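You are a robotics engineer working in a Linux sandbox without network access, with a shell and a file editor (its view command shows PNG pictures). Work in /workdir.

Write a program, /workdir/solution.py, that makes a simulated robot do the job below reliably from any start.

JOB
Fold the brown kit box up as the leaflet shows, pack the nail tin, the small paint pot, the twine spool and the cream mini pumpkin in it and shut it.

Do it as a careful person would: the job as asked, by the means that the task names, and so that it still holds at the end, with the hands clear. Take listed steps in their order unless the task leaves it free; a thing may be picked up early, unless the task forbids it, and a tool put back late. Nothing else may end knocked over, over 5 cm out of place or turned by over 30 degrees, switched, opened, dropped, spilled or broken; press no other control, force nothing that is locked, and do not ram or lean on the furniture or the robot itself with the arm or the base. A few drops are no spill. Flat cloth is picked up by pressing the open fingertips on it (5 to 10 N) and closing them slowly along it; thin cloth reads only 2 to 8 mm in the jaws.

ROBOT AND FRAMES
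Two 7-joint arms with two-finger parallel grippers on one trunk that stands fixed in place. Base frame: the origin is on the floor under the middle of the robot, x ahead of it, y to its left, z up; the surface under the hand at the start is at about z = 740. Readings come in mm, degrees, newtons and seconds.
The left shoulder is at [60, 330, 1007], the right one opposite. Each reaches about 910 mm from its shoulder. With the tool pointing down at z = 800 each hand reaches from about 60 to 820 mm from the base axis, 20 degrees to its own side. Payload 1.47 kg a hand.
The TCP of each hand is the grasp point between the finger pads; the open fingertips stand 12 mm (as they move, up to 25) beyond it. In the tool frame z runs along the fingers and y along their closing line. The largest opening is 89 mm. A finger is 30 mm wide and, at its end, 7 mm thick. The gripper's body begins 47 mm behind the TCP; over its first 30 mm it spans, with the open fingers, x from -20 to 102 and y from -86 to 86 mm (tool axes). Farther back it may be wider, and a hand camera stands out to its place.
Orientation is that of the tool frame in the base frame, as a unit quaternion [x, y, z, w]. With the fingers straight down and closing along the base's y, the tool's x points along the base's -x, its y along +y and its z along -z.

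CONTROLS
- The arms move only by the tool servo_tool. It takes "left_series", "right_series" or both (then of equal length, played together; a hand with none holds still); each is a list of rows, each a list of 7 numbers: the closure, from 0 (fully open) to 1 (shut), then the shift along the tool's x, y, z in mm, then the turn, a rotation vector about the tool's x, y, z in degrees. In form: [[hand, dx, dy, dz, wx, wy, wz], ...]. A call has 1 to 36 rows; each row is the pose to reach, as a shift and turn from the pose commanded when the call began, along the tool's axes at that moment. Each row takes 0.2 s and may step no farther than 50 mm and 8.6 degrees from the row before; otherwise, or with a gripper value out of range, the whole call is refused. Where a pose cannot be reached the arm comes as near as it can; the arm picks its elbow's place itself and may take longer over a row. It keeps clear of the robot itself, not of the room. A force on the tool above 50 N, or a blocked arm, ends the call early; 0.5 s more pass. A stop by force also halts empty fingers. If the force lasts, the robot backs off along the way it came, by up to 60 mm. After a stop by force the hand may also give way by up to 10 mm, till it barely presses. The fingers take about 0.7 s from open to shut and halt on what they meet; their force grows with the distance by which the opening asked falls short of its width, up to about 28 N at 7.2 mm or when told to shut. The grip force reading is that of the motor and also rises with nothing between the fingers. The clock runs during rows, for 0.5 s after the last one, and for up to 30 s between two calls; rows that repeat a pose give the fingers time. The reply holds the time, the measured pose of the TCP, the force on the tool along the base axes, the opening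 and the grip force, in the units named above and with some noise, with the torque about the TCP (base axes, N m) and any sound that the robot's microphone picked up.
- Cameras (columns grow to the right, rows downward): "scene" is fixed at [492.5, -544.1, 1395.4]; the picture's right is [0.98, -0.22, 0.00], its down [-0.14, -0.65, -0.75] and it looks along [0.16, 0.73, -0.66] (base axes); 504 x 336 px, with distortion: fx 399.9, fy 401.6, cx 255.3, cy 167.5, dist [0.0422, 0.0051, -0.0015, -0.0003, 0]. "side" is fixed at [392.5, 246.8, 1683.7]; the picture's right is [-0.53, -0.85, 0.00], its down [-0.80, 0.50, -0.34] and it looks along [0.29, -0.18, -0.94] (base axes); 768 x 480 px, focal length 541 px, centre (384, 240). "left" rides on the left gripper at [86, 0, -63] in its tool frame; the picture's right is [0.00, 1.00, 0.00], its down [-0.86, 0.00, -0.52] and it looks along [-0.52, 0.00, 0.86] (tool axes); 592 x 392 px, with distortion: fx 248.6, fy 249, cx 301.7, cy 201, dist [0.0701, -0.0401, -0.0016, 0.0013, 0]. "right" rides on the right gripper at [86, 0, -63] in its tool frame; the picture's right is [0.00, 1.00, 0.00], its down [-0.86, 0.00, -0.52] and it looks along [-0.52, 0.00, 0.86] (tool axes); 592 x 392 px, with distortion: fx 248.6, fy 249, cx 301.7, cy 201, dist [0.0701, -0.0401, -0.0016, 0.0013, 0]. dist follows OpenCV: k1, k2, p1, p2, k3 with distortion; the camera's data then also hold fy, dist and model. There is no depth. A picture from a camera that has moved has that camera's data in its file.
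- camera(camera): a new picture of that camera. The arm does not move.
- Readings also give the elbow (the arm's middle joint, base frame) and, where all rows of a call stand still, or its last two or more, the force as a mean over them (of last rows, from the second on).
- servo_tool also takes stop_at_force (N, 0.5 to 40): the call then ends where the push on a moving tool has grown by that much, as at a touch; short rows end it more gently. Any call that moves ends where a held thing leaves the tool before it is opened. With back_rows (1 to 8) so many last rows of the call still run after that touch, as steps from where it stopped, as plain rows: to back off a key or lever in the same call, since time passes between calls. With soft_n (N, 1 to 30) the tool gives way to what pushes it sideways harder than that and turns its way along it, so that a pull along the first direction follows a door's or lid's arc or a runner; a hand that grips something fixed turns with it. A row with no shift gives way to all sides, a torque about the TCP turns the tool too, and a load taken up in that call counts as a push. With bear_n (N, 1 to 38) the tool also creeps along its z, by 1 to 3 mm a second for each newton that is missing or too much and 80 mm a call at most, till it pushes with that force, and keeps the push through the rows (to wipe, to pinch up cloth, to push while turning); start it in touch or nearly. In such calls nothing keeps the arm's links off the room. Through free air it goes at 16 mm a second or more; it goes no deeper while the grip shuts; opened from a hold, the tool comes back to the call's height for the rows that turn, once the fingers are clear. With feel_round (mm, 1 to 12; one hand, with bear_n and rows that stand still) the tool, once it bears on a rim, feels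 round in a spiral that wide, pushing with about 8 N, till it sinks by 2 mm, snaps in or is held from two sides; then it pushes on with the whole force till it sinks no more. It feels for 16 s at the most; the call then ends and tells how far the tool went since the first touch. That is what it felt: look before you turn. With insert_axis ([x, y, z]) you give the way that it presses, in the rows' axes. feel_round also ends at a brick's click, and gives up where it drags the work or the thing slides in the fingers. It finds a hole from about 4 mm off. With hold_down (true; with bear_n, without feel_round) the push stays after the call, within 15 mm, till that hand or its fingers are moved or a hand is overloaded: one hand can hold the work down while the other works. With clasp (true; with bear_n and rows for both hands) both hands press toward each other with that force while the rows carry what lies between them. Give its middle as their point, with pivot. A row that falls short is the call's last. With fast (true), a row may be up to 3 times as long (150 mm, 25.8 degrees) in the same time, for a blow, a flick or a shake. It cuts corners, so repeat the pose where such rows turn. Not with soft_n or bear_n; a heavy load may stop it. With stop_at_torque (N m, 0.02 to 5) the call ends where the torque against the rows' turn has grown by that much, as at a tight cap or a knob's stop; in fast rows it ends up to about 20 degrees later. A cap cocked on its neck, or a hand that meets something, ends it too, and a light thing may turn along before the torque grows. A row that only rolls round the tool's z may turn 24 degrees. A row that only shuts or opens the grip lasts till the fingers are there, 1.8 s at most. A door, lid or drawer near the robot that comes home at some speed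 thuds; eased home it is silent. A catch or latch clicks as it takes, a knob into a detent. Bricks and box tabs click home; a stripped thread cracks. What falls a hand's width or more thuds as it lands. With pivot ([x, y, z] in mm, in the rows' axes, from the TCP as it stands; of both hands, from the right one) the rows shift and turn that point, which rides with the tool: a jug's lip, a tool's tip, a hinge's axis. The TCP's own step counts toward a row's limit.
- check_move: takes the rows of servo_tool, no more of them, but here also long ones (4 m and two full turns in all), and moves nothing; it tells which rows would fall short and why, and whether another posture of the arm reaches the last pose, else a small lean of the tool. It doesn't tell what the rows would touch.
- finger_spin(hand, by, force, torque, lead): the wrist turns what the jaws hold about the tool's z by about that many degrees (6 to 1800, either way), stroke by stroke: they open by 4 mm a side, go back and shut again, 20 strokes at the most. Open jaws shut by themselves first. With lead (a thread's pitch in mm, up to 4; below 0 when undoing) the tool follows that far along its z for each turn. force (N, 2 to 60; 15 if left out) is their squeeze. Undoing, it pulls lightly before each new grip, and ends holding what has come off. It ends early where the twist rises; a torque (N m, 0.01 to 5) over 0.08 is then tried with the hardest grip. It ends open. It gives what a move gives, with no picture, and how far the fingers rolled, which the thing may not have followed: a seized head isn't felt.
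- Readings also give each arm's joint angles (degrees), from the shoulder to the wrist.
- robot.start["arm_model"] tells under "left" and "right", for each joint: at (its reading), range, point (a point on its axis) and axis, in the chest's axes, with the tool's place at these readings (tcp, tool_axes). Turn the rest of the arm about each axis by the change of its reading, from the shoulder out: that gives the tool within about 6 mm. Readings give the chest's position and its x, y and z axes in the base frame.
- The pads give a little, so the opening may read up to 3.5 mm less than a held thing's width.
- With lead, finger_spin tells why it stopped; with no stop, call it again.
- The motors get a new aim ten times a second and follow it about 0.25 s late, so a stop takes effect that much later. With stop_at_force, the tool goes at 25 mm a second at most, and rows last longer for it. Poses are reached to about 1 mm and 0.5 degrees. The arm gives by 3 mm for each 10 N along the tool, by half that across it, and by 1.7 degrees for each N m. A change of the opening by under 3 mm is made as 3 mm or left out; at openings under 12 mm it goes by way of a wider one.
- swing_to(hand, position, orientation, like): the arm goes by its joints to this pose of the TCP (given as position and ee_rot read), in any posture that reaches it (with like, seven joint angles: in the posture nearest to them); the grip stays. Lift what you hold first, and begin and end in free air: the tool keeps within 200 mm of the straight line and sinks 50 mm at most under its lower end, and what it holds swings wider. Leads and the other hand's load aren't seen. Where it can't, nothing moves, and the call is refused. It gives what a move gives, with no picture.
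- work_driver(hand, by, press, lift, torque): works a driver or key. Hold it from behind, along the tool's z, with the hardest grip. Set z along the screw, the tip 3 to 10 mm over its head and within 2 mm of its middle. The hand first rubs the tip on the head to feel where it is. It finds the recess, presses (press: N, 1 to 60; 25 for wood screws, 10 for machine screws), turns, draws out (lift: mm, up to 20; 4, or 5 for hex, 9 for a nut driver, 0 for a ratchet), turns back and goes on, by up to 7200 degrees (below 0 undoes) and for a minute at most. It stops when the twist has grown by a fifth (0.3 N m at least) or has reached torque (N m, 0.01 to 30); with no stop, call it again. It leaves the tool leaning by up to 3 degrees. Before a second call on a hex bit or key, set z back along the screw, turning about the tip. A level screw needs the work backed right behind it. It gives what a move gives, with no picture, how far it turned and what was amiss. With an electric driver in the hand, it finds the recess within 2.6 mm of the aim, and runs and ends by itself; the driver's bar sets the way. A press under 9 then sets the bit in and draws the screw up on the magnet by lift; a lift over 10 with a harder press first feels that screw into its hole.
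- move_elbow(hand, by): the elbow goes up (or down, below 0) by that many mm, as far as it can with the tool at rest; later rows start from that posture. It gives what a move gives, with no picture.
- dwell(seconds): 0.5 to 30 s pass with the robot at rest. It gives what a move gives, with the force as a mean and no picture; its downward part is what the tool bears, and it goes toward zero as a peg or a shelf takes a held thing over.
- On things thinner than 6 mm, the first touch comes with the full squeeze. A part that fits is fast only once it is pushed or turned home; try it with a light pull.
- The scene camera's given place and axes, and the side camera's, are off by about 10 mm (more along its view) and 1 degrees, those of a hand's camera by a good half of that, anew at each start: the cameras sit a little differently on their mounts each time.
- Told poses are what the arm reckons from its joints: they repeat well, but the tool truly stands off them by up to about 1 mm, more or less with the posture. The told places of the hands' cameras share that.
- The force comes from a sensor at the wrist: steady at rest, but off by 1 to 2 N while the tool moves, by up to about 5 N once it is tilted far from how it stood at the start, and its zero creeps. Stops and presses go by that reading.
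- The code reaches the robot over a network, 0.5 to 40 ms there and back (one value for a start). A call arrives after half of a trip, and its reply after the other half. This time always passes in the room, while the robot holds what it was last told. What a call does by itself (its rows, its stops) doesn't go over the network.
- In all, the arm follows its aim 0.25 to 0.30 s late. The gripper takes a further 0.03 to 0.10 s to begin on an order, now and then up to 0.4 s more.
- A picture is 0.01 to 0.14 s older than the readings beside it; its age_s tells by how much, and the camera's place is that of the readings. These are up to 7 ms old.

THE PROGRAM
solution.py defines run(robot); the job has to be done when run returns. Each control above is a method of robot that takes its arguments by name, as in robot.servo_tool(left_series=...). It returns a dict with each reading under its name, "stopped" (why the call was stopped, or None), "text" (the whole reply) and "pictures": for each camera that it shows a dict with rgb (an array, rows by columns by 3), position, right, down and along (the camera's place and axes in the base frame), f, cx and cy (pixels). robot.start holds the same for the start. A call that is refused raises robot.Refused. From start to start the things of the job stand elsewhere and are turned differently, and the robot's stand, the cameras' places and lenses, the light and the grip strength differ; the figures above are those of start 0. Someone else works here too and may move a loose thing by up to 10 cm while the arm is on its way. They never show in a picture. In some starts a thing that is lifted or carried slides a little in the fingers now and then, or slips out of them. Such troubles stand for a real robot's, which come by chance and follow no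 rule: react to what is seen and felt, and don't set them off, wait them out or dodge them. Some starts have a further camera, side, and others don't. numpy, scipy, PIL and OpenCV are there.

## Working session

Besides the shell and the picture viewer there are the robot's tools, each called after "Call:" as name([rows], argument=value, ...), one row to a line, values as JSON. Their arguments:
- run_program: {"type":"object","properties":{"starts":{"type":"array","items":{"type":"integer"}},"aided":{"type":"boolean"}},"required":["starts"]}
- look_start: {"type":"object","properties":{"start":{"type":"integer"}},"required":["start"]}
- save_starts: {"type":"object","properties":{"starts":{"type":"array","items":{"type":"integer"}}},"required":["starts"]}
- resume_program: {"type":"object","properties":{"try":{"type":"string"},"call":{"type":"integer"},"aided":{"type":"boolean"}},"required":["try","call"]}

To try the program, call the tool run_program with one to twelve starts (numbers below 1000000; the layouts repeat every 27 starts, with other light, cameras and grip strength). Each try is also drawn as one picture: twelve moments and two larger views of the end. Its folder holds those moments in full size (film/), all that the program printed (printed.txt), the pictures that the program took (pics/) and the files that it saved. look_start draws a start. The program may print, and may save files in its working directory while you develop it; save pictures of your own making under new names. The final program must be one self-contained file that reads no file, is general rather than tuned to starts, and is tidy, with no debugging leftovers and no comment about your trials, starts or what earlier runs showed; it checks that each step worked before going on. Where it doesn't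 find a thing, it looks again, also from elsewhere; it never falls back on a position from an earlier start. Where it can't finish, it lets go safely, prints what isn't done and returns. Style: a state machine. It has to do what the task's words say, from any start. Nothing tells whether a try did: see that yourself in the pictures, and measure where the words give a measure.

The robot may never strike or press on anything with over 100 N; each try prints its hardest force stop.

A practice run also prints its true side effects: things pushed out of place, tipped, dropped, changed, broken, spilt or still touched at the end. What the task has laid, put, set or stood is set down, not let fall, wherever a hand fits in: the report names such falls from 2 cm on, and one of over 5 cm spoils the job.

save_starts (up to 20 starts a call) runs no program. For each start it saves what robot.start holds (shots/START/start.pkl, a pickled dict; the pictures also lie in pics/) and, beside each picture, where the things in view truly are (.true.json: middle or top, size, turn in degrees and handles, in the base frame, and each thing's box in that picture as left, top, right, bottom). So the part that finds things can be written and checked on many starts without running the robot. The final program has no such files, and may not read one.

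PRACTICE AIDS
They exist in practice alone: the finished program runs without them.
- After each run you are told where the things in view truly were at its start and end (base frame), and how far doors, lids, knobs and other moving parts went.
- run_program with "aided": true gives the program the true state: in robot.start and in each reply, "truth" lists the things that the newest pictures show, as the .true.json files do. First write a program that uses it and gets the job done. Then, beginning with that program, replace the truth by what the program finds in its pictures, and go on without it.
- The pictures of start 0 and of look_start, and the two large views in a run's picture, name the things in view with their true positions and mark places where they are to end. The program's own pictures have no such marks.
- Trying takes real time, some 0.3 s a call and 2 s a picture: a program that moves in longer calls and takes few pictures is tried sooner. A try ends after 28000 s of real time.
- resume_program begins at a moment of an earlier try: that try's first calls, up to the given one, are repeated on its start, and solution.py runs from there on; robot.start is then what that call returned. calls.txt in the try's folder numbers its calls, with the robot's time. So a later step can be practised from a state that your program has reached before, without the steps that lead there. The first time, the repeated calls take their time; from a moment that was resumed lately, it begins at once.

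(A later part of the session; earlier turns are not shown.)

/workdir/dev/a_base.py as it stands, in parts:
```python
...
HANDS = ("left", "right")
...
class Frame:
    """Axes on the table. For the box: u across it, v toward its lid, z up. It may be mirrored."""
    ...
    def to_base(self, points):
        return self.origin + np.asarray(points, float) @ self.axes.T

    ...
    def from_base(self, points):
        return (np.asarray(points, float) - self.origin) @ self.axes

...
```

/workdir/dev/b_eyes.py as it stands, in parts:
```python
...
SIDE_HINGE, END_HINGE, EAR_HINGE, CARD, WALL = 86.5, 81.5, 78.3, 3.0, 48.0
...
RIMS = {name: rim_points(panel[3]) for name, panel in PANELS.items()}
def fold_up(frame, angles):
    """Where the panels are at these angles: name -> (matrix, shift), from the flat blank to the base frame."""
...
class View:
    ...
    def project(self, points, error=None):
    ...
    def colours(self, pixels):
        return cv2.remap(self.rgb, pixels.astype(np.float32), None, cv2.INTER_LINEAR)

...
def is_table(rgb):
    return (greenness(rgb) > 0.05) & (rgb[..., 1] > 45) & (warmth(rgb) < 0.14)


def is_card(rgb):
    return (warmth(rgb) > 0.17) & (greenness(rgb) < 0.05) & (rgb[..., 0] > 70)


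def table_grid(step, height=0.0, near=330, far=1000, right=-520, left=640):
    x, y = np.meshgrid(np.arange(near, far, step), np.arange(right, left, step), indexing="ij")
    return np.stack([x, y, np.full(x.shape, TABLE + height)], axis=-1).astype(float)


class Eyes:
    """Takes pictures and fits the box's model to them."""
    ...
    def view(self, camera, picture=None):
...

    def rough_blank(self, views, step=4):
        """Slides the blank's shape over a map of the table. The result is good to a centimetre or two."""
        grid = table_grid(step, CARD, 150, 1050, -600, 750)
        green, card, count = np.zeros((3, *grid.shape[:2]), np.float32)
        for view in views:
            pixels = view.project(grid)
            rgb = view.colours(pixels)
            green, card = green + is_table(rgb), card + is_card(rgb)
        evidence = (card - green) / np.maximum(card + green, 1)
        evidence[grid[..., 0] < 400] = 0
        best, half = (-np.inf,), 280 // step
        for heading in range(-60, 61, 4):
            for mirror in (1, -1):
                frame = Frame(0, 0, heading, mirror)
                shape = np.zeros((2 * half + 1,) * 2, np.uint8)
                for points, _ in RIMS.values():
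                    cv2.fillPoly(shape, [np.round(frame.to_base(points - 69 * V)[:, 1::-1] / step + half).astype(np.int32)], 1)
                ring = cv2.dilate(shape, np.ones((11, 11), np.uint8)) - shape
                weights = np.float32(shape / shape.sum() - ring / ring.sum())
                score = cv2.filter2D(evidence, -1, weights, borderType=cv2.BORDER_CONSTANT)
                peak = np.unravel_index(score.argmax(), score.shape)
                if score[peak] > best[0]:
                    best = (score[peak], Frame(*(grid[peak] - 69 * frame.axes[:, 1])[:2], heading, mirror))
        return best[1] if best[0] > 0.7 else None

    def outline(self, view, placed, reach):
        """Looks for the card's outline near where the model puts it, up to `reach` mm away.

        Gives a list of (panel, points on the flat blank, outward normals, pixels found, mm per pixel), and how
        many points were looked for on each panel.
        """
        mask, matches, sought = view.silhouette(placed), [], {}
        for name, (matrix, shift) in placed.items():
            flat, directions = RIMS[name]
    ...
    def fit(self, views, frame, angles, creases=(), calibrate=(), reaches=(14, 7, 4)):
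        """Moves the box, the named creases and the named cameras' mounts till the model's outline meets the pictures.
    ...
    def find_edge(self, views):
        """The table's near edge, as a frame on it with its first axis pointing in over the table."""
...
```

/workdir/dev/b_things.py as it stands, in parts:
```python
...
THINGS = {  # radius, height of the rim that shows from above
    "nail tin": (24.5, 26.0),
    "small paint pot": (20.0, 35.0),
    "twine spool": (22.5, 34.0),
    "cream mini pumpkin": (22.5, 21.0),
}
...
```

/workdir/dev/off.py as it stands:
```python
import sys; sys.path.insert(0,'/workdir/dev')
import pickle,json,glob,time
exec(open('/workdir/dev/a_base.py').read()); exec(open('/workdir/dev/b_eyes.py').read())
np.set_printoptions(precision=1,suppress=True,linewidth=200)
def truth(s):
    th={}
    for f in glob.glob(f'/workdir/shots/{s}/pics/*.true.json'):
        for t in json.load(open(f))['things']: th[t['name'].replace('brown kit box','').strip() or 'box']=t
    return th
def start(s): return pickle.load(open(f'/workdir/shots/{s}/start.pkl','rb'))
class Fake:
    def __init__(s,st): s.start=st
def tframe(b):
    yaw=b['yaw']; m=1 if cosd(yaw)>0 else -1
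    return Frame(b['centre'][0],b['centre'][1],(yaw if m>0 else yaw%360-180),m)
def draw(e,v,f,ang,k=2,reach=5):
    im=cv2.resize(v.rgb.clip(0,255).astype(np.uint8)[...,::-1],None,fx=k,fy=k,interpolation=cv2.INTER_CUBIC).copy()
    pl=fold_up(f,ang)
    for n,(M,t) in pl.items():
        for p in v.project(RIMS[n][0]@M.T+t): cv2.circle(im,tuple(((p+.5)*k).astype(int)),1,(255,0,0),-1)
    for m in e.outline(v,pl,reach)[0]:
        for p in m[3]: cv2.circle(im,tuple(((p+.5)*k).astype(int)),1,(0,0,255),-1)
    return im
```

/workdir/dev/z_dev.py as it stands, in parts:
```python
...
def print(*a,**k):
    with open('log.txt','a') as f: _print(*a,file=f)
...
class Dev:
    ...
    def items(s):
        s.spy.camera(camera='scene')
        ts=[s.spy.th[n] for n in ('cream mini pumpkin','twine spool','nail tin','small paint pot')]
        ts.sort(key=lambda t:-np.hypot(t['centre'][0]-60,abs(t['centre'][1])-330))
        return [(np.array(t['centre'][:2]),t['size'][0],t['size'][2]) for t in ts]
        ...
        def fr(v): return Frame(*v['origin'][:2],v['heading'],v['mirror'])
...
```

View /workdir/pics/a.png

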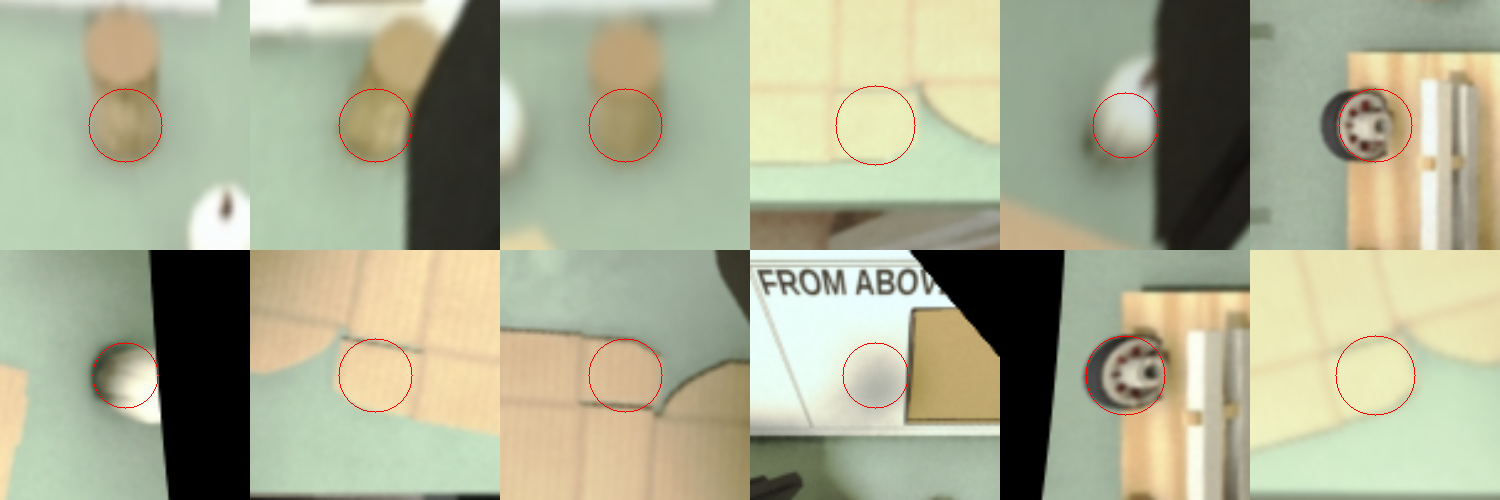

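```bash
cd /workdir; cat > /tmp/b.py <<'EOF'
exec(open('/workdir/dev/off.py').read()); exec(open('/workdir/dev/b_things.py').read())
print([n for n in truth(1)])
for s in range(27):
    th=truth(s); f=tframe(th['box']); st=start(s); e=Eyes(Fake(st)); vs=[e.view(c,p) for c,p in st['pictures'].items()]
    ed=e.find_edge(vs); ex=ed.origin[0] if ed else 0
    its=np.array([th[n]['centre'][:2] for n in THINGS if n in th])
    def clear(fr):
        P=np.concatenate([fr.to_base(p) for p,_ in RIMS.values()])[:,:2]
        return np.linalg.norm(P[:,None]-its,axis=-1).min()-25
    cl=[clear(Frame(ex+85,y*f.mirror,0,f.mirror)) for y in (-65,-40,-15,10,35)]
    print(s,'edge %.0f'%ex,'m',f.mirror,f.origin[:2].round(),round(f.heading),'c0 %.0f'%clear(f),np.round(cl),its.astype(int).tolist())
EOF
python3 /tmp/b.py
```

```text
['box', 'nail tin', 'inside', 'small paint pot', 'twine spool', 'cream mini pumpkin', 'left back ear', 'left side', 'inner wall', 'left lid wing', 'back wall', 'left front ear', 'wall top', 'front wall', 'lid', 'right front ear']
0 edge 441 m -1 [584. 162.] -26 c0 33 [62. 62. 62. 62. 63.] [[778, 329], [748, 50], [813, 159], [835, -13]]
1 edge 394 m 1 [566.  70.] -10 c0 40 [-21. -13.  11.  25.  39.] [[787, 191], [812, 28], [768, -116], [606, -188]]
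2 edge 388 m -1 [596. 140.] -11 c0 24 [157. 153. 152. 149. 149.] [[722, 450], [796, 221], [817, 28], [782, -93]]
3 edge 388 m 1 [609.  -6.] -5 c0 22 [130. 136. 145. 156. 159.] [[789, 147], [821, 68], [809, -97], [758, -210]]
4 edge 395 m -1 [588. 112.] -5 c0 47 [141. 141. 141. 141. 141.] [[755, 387], [804, 223], [806, 101], [781, -18]]
5 edge 429 m -1 [613.  75.] -18 c0 35 [82. 82. 82. 82. 78.] [[801, 246], [773, -63], [743, -185], [855, -82]]
6 edge 388 m -1 [575. 189.] -16 c0 30 [61. 59. 58. 58. 58.] [[814, 194], [691, -50], [781, 76], [810, -169]]
7 edge 387 m -1 [534. -58.] -3 c0 46 [111. 111. 111. 111. 111.] [[828, 58], [743, 19], [794, -303], [790, -132]]
8 edge 394 m 1 [548. 202.] 2 c0 32 [52. 52. 53. 55. 56.] [[794, 368], [758, 76], [691, -98], [739, 244]]
9 edge 384 m -1 [580. 142.] 10 c0 52 [166. 169. 175. 178. 178.] [[751, 357], [819, -66], [807, 36], [792, 194]]
10 edge 384 m -1 [592. 137.] 2 c0 45 [163. 163. 163. 163. 163.] [[716, 389], [806, 219], [792, -3], [830, -107]]
11 edge 433 m -1 [626. 138.] -4 c0 54 [140. 140. 140. 140. 139.] [[862, 126], [818, -27], [838, -103], [808, -196]]
12 edge 435 m 1 [594.  -2.] 21 c0 65 [81. 94. 94. 95. 89.] [[836, 32], [761, 181], [831, -187], [738, -250]]
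13 edge 395 m -1 [554. 136.] 0 c0 41 [118. 119. 123. 130. 141.] [[755, 171], [803, 68], [797, -6], [825, -102]]
14 edge 392 m -1 [577. 128.] -21 c0 31 [64. 62. 59. 59. 59.] [[814, 141], [817, 226], [789, 30], [696, -69]]
15 edge 398 m -1 [544.  51.] -11 c0 34 [90. 90. 90. 90. 90.] [[733, 9], [772, 210], [787, 92], [818, -106]]
16 edge 386 m 1 [595.  48.] 20 c0 28 [ 87.  93. 102. 115. 126.] [[744, 214], [813, -30], [806, 67], [714, -199]]
17 edge 442 m 1 [598.  99.] 30 c0 31 [99. 99. 99. 99. 97.] [[773, 195], [818, -23], [829, 51], [810, -172]]
18 edge 449 m -1 [632. 261.] -1 c0 26 [112. 105. 102. 100.  99.] [[817, 202], [811, 123], [846, 44], [793, -105]]
19 edge 399 m -1 [578. -30.] -32 c0 46 [71. 68. 68. 68. 68.] [[730, 176], [839, -61], [744, -299], [699, -219]]
20 edge 388 m -1 [542. 124.] -29 c0 32 [66. 64. 61. 61. 61.] [[759, 126], [694, -68], [782, 38], [744, 324]]
21 edge 439 m 1 [594.  58.] 21 c0 23 [87. 87. 85. 79. 77.] [[868, 193], [793, 215], [758, 141], [819, 0]]
22 edge 439 m -1 [622.  29.] -22 c0 40 [130. 128. 128. 128. 127.] [[859, 278], [881, 130], [809, -138], [812, -34]]
23 edge 394 m -1 [538.  95.] -38 c0 48 [65. 64. 62. 62. 62.] [[775, 65], [701, -55], [719, -201], [832, -14]]
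24 edge 445 m -1 [615. 147.] 2 c0 30 [103. 103. 103. 103. 103.] [[812, 201], [793, -7], [829, -145], [827, -230]]
25 edge 386 m -1 [545. 227.] 16 c0 30 [141. 142. 146. 152. 152.] [[775, 431], [769, 177], [803, -49], [783, 38]]
26 edge 396 m -1 [536.  78.] -21 c0 87 [156. 157. 157. 157. 157.] [[750, 350], [775, 268], [825, 107], [798, 10]]
```

```bash
cd /workdir; grep -hE "met\[" runs/05[0-9]_*/log.txt runs/060*/log.txt | python3 -c "
import sys,re,collections,numpy as np
R=collections.defaultdict(list)
for l in sys.stdin:
    m=re.search(r'met\[([^\]]*)\](.*?)\| d\[([^\]]*)\] (\S+)',l)
    if not m: continue
    met=list(map(int,m.group(1).split())); key=('survey ' if 'survey' in l else '')+' '.join(re.findall(r'(\w+)=',m.group(2)))
    d=np.linalg.norm(list(map(float,m.group(3).split())))
    R[key].append((np.mean(met),np.mean(met[:2]),max(met),d,abs(float(m.group(4)))))
for k,v in R.items():
    a=np.array(v); ok=a[:,3]<6; print(k.ljust(18),len(a),'ok min mean/hands/max',a[ok,:3].min(axis=0),'maxerr',a[ok,3:].max(axis=0).round(1),'bad',a[~ok].round().tolist())
"; cat runs/057_start19/log.txt | cut -c1-210
```

```text
survey             22 ok min mean/hands/max [76.875 79.    93.   ] maxerr [1.9 1.1] bad []
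                   31 ok min mean/hands/max [27.75 22.5  36.  ] maxerr [3.5 1.3] bad [[20.0, 12.0, 35.0, 78.0, 1.0], [28.0, 31.0, 39.0, 8.0, 2.0]]
sN                 14 ok min mean/hands/max [67. 63. 75.] maxerr [1.7 1. ] bad []
sN sF              42 ok min mean/hands/max [57.25 49.5  63.  ] maxerr [2.1 1.1] bad []
sN sF front        28 ok min mean/hands/max [45.5 31.  59. ] maxerr [2.2 0.7] bad [[2.0, 1.0, 6.0, 107.0, 10.0]]
back lid           5 ok min mean/hands/max [43.25 35.5  69.  ] maxerr [2.4 0.4] bad []
back wN wF flap    8 ok min mean/hands/max [54.25 58.   68.  ] maxerr [1.3 0.4] bad []
lid                3 ok min mean/hands/max [50.5 55.  67. ] maxerr [0.6 0.4] bad []
16s #8 survey1 [578.3 -29.3] -32.3 met[99 93 92 82 91 85 98 59]  | d[0.2 0.8] 0.3 t0  edge 394.5 0.26
32s #20 look2 [492.6  61.2] -4.0 met[68 39 85 70]  | d[0.4 0.2] 0.0 t0  
44s #34 look3 [482.3  64.6] -1.0 met[64 43 87 71]  | d[-0.2  0.6] 0.0 t0  
  58s #41 near side: d[ 1.7 -0.5] 0.0 t0 sN=135 feN=-1 beN=-1
71s #50 look4 [482.9  64.7] -1.2 met[83 58 84 68] sN=78 | d[ 0.1 -0.3] 0.2 t0 feN=-1 
  94s #63 far side: d[ 0.8 -0. ] 0.7 t0 sN=78 sF=136 feN=-1 feF=-1 beN=-1 beF=-1
107s #73 look5 [439.3  67.2] 0.5 met[53 49 80 69] sN=79 sF=76 | d[0.7 0.2] -0.5 t0 sF=75 feN=-1 feF=-1 beF=-1 
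  126s #84 ear: d[0.7 0.2] 0.5 t0 sN=88 sF=75 feN=146 beN=-1 beF=-1
  149s #95 ear: d[0.7 0.2] 0.5 t0 sN=78 sF=88 feN=83 feF=146 beN=-1 beF=-1
161s #105 look6 [438.9  66.8] 0.9 met[59 52 80 67] sN=79 sF=76 | d[0.1 0.8] 0.1 t0 sF=76 feN=83 feF=83 beF=-1 
  179s #117 ear: d[0.1 0.8] 0.1 t0 sN=88 sF=76 feN=83 feF=83 beN=146 beF=-1
  202s #128 ear: d[0.1 0.8] 0.1 t0 sN=78 sF=88 feN=83 feF=83 beN=83 beF=146
214s #138 look7 [438.9  66.9] 1.1 met[58 55 81 67] sN=79 sF=77 | d[0.1 0.9] -0.1 t0 sF=76 feN=83 feF=83 beF=83 
  226s #146 front: d[ 1.1 -0. ] -0.1 t0 sN=78 sF=75 feN=88 feF=88 beN=83 beF=83 front=85 top=7 inner=6
236s #155 look8 [439.2  66.3] 1.1 met[57 60 76 67] sN=78 sF=76 front=46 | d[-0.2  0.3] -0.1 t0 sF=75 feN=83 feF=83 beF=83 front=45 top=1 inner=1 
  245s #160 touch: d[0.8 0.3] -0.1 t0 sN=78 sF=76 feN=83 feF=83 beN=83 beF=84 top=1 inner=1
  247s #162 in: d[0.8 0.3] -0.1 t0 sN=84 sF=83 feN=83 feF=83 beN=82 beF=83 top=1 inner=1
  248s #164 open: d[0.8 0.3] -0.1 t0 sN=79 sF=78 feN=83 feF=83 beN=79 beF=80 top=1 inner=1
250s #169 look9 [440.   66.6] 1.1 met[59 62 57 68] sN=94 sF=92 front=46 | d[-0.   0.6] -0.1 t0 sN=92 sF=92 feN=88 feF=88 beN=73 beF=73 top=1 inner=1 
  260s #173 roll 60: d[-0.  -0.4] -0.1 t0 sN=92 sF=92 feN=90 feF=90 beN=73 beF=75 front=90 top=39 inner=13
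  262s #175 roll 90: d[-0.  -0.4] -0.1 t0 sN=92 sF=92 feN=90 feF=90 beN=73 beF=75 front=90 top=69 inner=22
  265s #177 roll 125: d[-0.  -0.4] -0.1 t0 sN=92 sF=92 feN=90 feF=90 beN=73 beF=75 front=90 top=71 inner=53
  266s #179 roll 150: d[-0.  -0.4] -0.1 t0 sN=92 sF=92 feN=90 feF=90 beN=73 beF=76 front=90 top=71 inner=80
  268s #181 roll 180: d[-0.  -0.4] -0.1 t0 sN=92 sF=92 feN=90 feF=90 beN=73 beF=75 front=90 top=69 inner=109
  270s #183 shut: d[-0.  -0.4] -0.1 t0 sN=92 sF=92 feN=90 feF=90 beN=73 beF=75 front=90 top=69 inner=111
  284s #193 pressed: d[-0.  -0.4] -0.1 t0 sN=92 sF=92 feN=90 feF=90 beN=69 beF=72 front=90 top=69 inner=111
!! 285 roll_in:802 heard: click, click
  285s #195 clicks 2: d[-0.  -0.4] -0.1 t0 sN=89 sF=89 feN=90 feF=90 beN=69 beF=72 front=90 top=81 inner=98
293s #203 look10 [441.3  66. ] 0.8 met[59 57 26 73]  | d[-0.3 -0. ] 0.2 t0 sF=89 feN=90 feF=90 beN=69 beF=72 front=90 top=81 inner=98 
  303s #208 ear: d[-2.3 -0. ] -0.8 t0 sN=89 sF=89 beN=164 beF=72 front=90 top=81 inner=100
  314s #213 ear: d[0.7 0. ] 0.2 t0 sN=89 sF=89 beN=94 beF=172 front=90 top=81 inner=100
  329s #219 back: d[-1.3 -0. ] 0.2 t1 sN=89 sF=89 beN=94 beF=98 front=90 top=81 inner=100 lid=14
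337s #227 look11 [503.9  67.1] 0.6 met[31 62 30 79] back=33 lid=-2 | d[0.1 0.1] 0.4 t0 sN=89 sF=89 feF=90 beN=94 beF=98 front=90 top=81 inner=100 back=32 
  351s #233 lid part: d[0.1 0.1] 0.4 t0 sN=89 sF=89 feF=90 beF=98 front=90 top=81 inner=100 lid=-1 wN=127
  367s #240 lid part: d[0.1 0.1] 0.4 t0 sN=89 sF=89 feF=90 front=90 top=80 inner=100 lid=1 wN=72 wF=126
  384s #246 lid part: d[0.1 0.1] 0.4 t0 sN=89 sF=89 feF=90 front=90 top=80 inner=100 wN=72 wF=71 flap=140
396s #255 look12 [503.2  67.9] 0.6 met[64 62 83 79] back=8 wN=73 wF=72 flap=80 | d[-0.2  0.9] 0.4 t0 sF=89 feF=90 beF=98 front=90 top=79 inner=100 back=10 lid=-1 wN=72 wF=71 flap=80 
488s #307 look13 [503.4  67.8] 0.6 met[62 59 78 79] back=9 wN=73 wF=72 flap=80 | d[0.6 0.8] 0.4 t0 sF=89 beF=98 front=90 top=79 inner=100 back=10 lid=-1 wN=72 wF=71 flap=80 
  509s #316 raised: d[-0.4 -0.2] 0.4 t0 sN=90 beN=94 front=90 top=79 inner=100 back=91 lid=37 wN=72 wF=71 flap=80
  516s #321 by: d[-0.4 -3.2] 0.4 t0 sN=90 sF=89 beN=94 beF=98 top=79 back=91 lid=36 wN=72 wF=71 flap=80
  518s #323 near: d[-0.4 -3.2] 0.4 t0 sN=90 beN=94 front=90 top=79 inner=100 back=91 lid=37 wN=72 wF=71 flap=80
  525s #326 wings: d[-4.3 -5.2] -0.6 t0 sN=90 sF=89 beN=94 front=90 top=79 inner=100 lid=67 wN=88 wF=87 flap=80
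  537s #333 front: d[-3.3 -8.2] -0.6 t0 beN=94 beF=98 front=90 top=79 inner=100 back=91 lid=69 wN=88 wF=87 flap=80
!! 542 tuck_flap:1005 stopped in row 15 (left hand): the held thing left the tool; the commanded pose is now the measured one
!! 543 tuck_flap:1005 stopped in row 3 (left hand): the held thing left the tool; the commanded pose is now the measured one
  544s #337 flap in: d[-2.4 -4.2] 0.4 t0 beN=91 beF=90 front=90 top=79 inner=100 back=87 lid=82 wN=88 wF=87 flap=118
553s #345 look14 [501.4  71.8] 0.6 met[58 67 90 85] lid=88 | d[-0.4 -0.2] 0.4 t0 sN=90 sF=89 beN=90 beF=91 front=90 top=79 inner=100 back=90 lid=91 wN=88 wF=88 flap=89 
```

```bash
cd /workdir; python3 - <<'EOF'
s=open('dev/b_eyes.py').read()
i=s.index('    def rough_blank'); j=s.index('    def outline')
s=s[:i]+'''    def rough_box(self, views, angles, mirrors=(1, -1), step=4):
        """Slides the box's shape over a map of the table. The result is good to a centimetre or two."""
        grid = table_grid(step, CARD, 150, 1050, -600, 750)
        green, card = np.zeros((2, *grid.shape[:2]), np.float32)
        for view in views:
            rgb = view.colours(view.project(grid))
            green, card = green + is_table(rgb), card + is_card(rgb)
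        evidence = (card - green) / np.maximum(card + green, 1)
        evidence[grid[..., 0] < 400] = 0
        best, half = (-np.inf,), 352 // step
        for heading in range(-60, 61, 4):
            for mirror in mirrors:
                shape = np.zeros((2 * half + 1,) * 2, np.uint8)
                for name, (matrix, shift) in fold_up(Frame(0, 0, heading, mirror), angles).items():
                    corners = (RIMS[name][0] @ matrix.T + shift)[:, 1::-1]
                    cv2.fillPoly(shape, [np.round(corners / step + half).astype(np.int32)], 1)
                ring = cv2.dilate(shape, np.ones((11, 11), np.uint8)) - shape
                weights = np.float32(shape / shape.sum() - ring / ring.sum())
                score = cv2.filter2D(evidence, -1, weights, borderType=cv2.BORDER_CONSTANT)
                peak = np.unravel_index(score.argmax(), score.shape)
                if score[peak] > best[0]:
                    best = (score[peak], Frame(*grid[peak][:2], heading, mirror))
        self.score = best[0]  #dev
        return best[1] if best[0] > 0.6 else None

'''+s[j:]
open('dev/b_eyes.py','w').write(s)
EOF
cat > /tmp/b.py <<'EOF'
exec(open('/workdir/dev/off.py').read())
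def fr(v): return Frame(*v['origin'][:2],v['heading'],v['mirror'])
for run in ('057_start19','058_start2'):
  for f in sorted(glob.glob(f'runs/{run}/look*.pkl'))[1:]:
    D=pickle.load(open(f,'rb')); e=Eyes(Fake({'pictures':D['errors']})); e.errors=D['errors']; e.balance=D['balance']; e.edge=fr(D['edge'])
    vs=[e.view(c,p) for c,p in D['pics'] if c in HANDS or c=='scene']; T=fr(D['true'][0]); ang=D['prior'][1]
    t0=time.time(); r=e.rough_box(vs,ang,(T.mirror,))
    if r is None: print(f[-10:],'none',e.score); continue
    b,a,met=e.fit(vs,r,ang,D['prior'][2],reaches=(30,20,12,7,4))
    print(f[-10:],len(vs),'%.2f'%e.score,T.from_base(r.origin)[:2],round(r.heading-T.heading),'->',T.from_base(b.origin)[:2],round(b.heading-T.heading,1),np.round(np.array(met)*100),'%.1fs'%(time.time()-t0))
EOF
python3 /tmp/b.py
```

```text
look02.pkl 3 1.45 [1.1 0.9] 0 -> [-0.4 -0.2] -0.0 [68. 38. 85.] 0.6s
look03.pkl 3 1.38 [0. 0.] 1 -> [ 0.3 -0.5] -0.0 [63. 43. 87.] 0.5s
look04.pkl 3 1.44 [3.  0.9] 1 -> [-0.   0.4] -0.2 [84. 59. 85.] 0.7s
look05.pkl 3 1.00 [10. -1.] 0 -> [-0.6 -0.1] 0.5 [56. 48. 80.] 0.7s
look06.pkl 3 1.18 [11.  -1.8] -1 -> [-0.  -0.7] -0.1 [60. 53. 80.] 0.8s
look07.pkl 3 1.16 [ 7.  -1.9] -1 -> [-0.  -0.9] 0.1 [59. 55. 81.] 0.8s
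look08.pkl 3 0.84 [11.  -1.8] -1 -> [ 0.4 -0.2] 0.0 [57. 62. 76.] 0.8s
look09.pkl 3 0.91 [30.  -1.5] -5 -> [ 0.3 -0.5] 0.1 [65. 69. 56.] 0.9s
look10.pkl 3 1.05 [ 9.  -1.8] -1 -> [0.6 0.2] -0.2 [61. 59. 26.] 0.7s
look11.pkl 3 1.06 [  6.4 -24.9] -1 -> [0.9 0.3] -0.7 [38. 64. 29.] 0.6s
look12.pkl 3 0.98 [ 7.  -0.9] -1 -> [ 0.7 -0.7] -0.4 [65. 63. 80.] 0.7s
look13.pkl 3 0.95 [ 2. -1.] -1 -> [-0.  -0.6] -0.5 [67. 62. 77.] 0.8s
look14.pkl 3 1.08 [4.9 4.1] -1 -> [1.2 0.2] -0.4 [62. 66. 90.] 0.8s
look02.pkl 3 1.19 [0.1 3. ] 1 -> [-0.5  0.1] 0.0 [84. 47. 42.] 0.4s
look03.pkl 3 1.29 [0. 2.] 1 -> [-0.  -0.7] -0.1 [84. 78. 40.] 0.4s
look04.pkl 3 1.01 [4. 0.] 0 -> [ 0.3 -1. ] -0.3 [83. 60. 40.] 0.5s
look05.pkl 3 1.03 [4. 1.] 0 -> [-0.3 -0.6] 0.2 [79. 59. 45.] 0.7s
look06.pkl 3 1.02 [ 4.1 -2.9] -1 -> [-0.1 -0.8] -0.7 [80. 56. 44.] 0.7s
look07.pkl 3 0.94 [11. -6.] 0 -> [ 0.6 -0.1] 0.1 [80. 58. 46.] 0.7s
look08.pkl 3 0.80 [ 39. -38.] 0 -> [ 42.3 -40.2] 1.4 [ 4. 34.  2.] 0.8s
look09.pkl 3 0.95 [-1. -2.] 0 -> [ 0.8 -0.9] -0.8 [71. 77. 27.] 0.7s
look10.pkl 3 1.09 [-10. -29.] 8 -> [ 0.3 -1.1] -0.2 [41. 73. 11.] 0.8s
look11.pkl 3 1.14 [-2. -1.] 0 -> [ 0.8 -1. ] -0.4 [70. 65. 30.] 0.7s
look12.pkl 3 1.10 [-2. -1.] 0 -> [ 0.8 -0.8] -0.4 [72. 72. 25.] 0.8s
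look13.pkl 3 1.17 [ 1. -0.] 1 -> [ 0.9 -0.7] -0.3 [65. 73.  7.] 0.8s
```

```bash
cd /workdir; cat > /tmp/b.py <<'EOF'
exec(open('/workdir/dev/off.py').read())
import collections
def fr(v): return Frame(*v['origin'][:2],v['heading'],v['mirror'])
def support(e,vs,f,ang):
    pl=fold_up(f,ang); n=0;m=0
    for v in vs:
        M,S=e.outline(v,pl,4); n+=sum(len(x[1]) for x in M); m+=sum(S.values())
    return n-0.3*m
EXP={'near side':77,'far side':77,'near front ear':83,'far front ear':83,'near back ear':83,'far back ear':83,'front wall':46,'back wall':33,'near wing':72,'far wing':72,'flap':80}
R=collections.defaultdict(list)
for run in ('057_start19','058_start2','058_start26','058_start12','058_start22'):
  fs=sorted(glob.glob(f'runs/{run}/look*.pkl'))[1:]
  Ds=[pickle.load(open(f,'rb')) for f in fs]
  for k,D in enumerate(Ds):
    e=Eyes(Fake({'pictures':D['errors']})); e.errors=D['errors']; e.balance=D['balance']; e.edge=fr(D['edge'])
    vs=[e.view(c,p) for c,p in D['pics'] if c in HANDS or c=='scene']; F=fr(D['box']); ang=D['angles']
    new=[c for c in EXP if ang.get(c,0)>8 and (k==0 or Ds[k-1]['angles'].get(c,0)<=8)]
    nxt=[c for c in EXP if k+1<len(Ds) and ang.get(c,0)<=8 and Ds[k+1]['angles'].get(c,0)>8]
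    base=support(e,vs,F,ang)
    for c in new: R[c,'folded: best other - own'].append(round(max(support(e,vs,F,{**ang,c:a}) for a in np.arange(0,ang[c]-17,12))-base))
    for c in nxt: R[c,'flat: own - expected'].append(round(base-support(e,vs,F,{**ang,c:EXP[c]})))
    if ang.get('lid',0)>45:
        ang={**ang,'lid':90}; base=support(e,vs,F,ang)
        for c,cs in (('lid',(84,78,70,60)),('near wing',(75,60,40)),('far wing',(75,60,40)),('flap',(60,40,20,0))):
            R[c,'closed'].append([round(support(e,vs,F,{**ang,c:a})-base) for a in cs])
for k in sorted(R): print(k,R[k])
EOF
time python3 /tmp/b.py
```

```text
('back wall', 'flat: own - expected') [174, 222, 162, 297]
('back wall', 'folded: best other - own') [-172, -141, -79, -140]
('far back ear', 'flat: own - expected') [22, 17, 8, 21, 10]
('far back ear', 'folded: best other - own') [14, 9, 4, 10, 3]
('far front ear', 'flat: own - expected') [9, 19, 35, 22, 22]
('far front ear', 'folded: best other - own') [2, 3, 5, 2, 4]
('far side', 'flat: own - expected') [137, 140, 174, 154, 104]
('far side', 'folded: best other - own') [-35, -69, -102, -33, -31]
('far wing', 'closed') [[11, 8, -22], [-49, -97, -106], [-13, -78, -100]]
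('far wing', 'flat: own - expected') [55, 26, 9, 28]
('far wing', 'folded: best other - own') [-28, -57, -34, -41]
('flap', 'closed') [[-56, -66, -116, -228], [-58, -69, -69, -106], [-66, -70, -87, -117]]
('flap', 'flat: own - expected') [72, 74, 40, 65]
('flap', 'folded: best other - own') [-30, 5, -23, -21]
('front wall', 'flat: own - expected') [103, 122, 227, 143, 129]
('front wall', 'folded: best other - own') [-99, -104, -100, -144, -97]
('lid', 'closed') [[-111, -232, -271, -298], [-60, -102, -129, -136], [-47, -112, -120, -101]]
('near back ear', 'flat: own - expected') [16, 11, 12, 28, 16]
('near back ear', 'folded: best other - own') [1, -5, -4, -2, -7]
('near front ear', 'flat: own - expected') [24, 19, 29, 36, 23]
('near front ear', 'folded: best other - own') [-14, -21, -19, -17, -18]
('near side', 'flat: own - expected') [62, 64, 81, 112, 64]
('near side', 'folded: best other - own') [-66, -34, -64, -159, -23]
('near wing', 'closed') [[-18, -49, -32], [13, 9, 31], [13, -26, -7]]
('near wing', 'flat: own - expected') [58, 39, 55, 70]
('near wing', 'folded: best other - own') [-34, -32, -6, -72]
real	0m12.325s
user	0m12.122s
sys	0m0.300s
```

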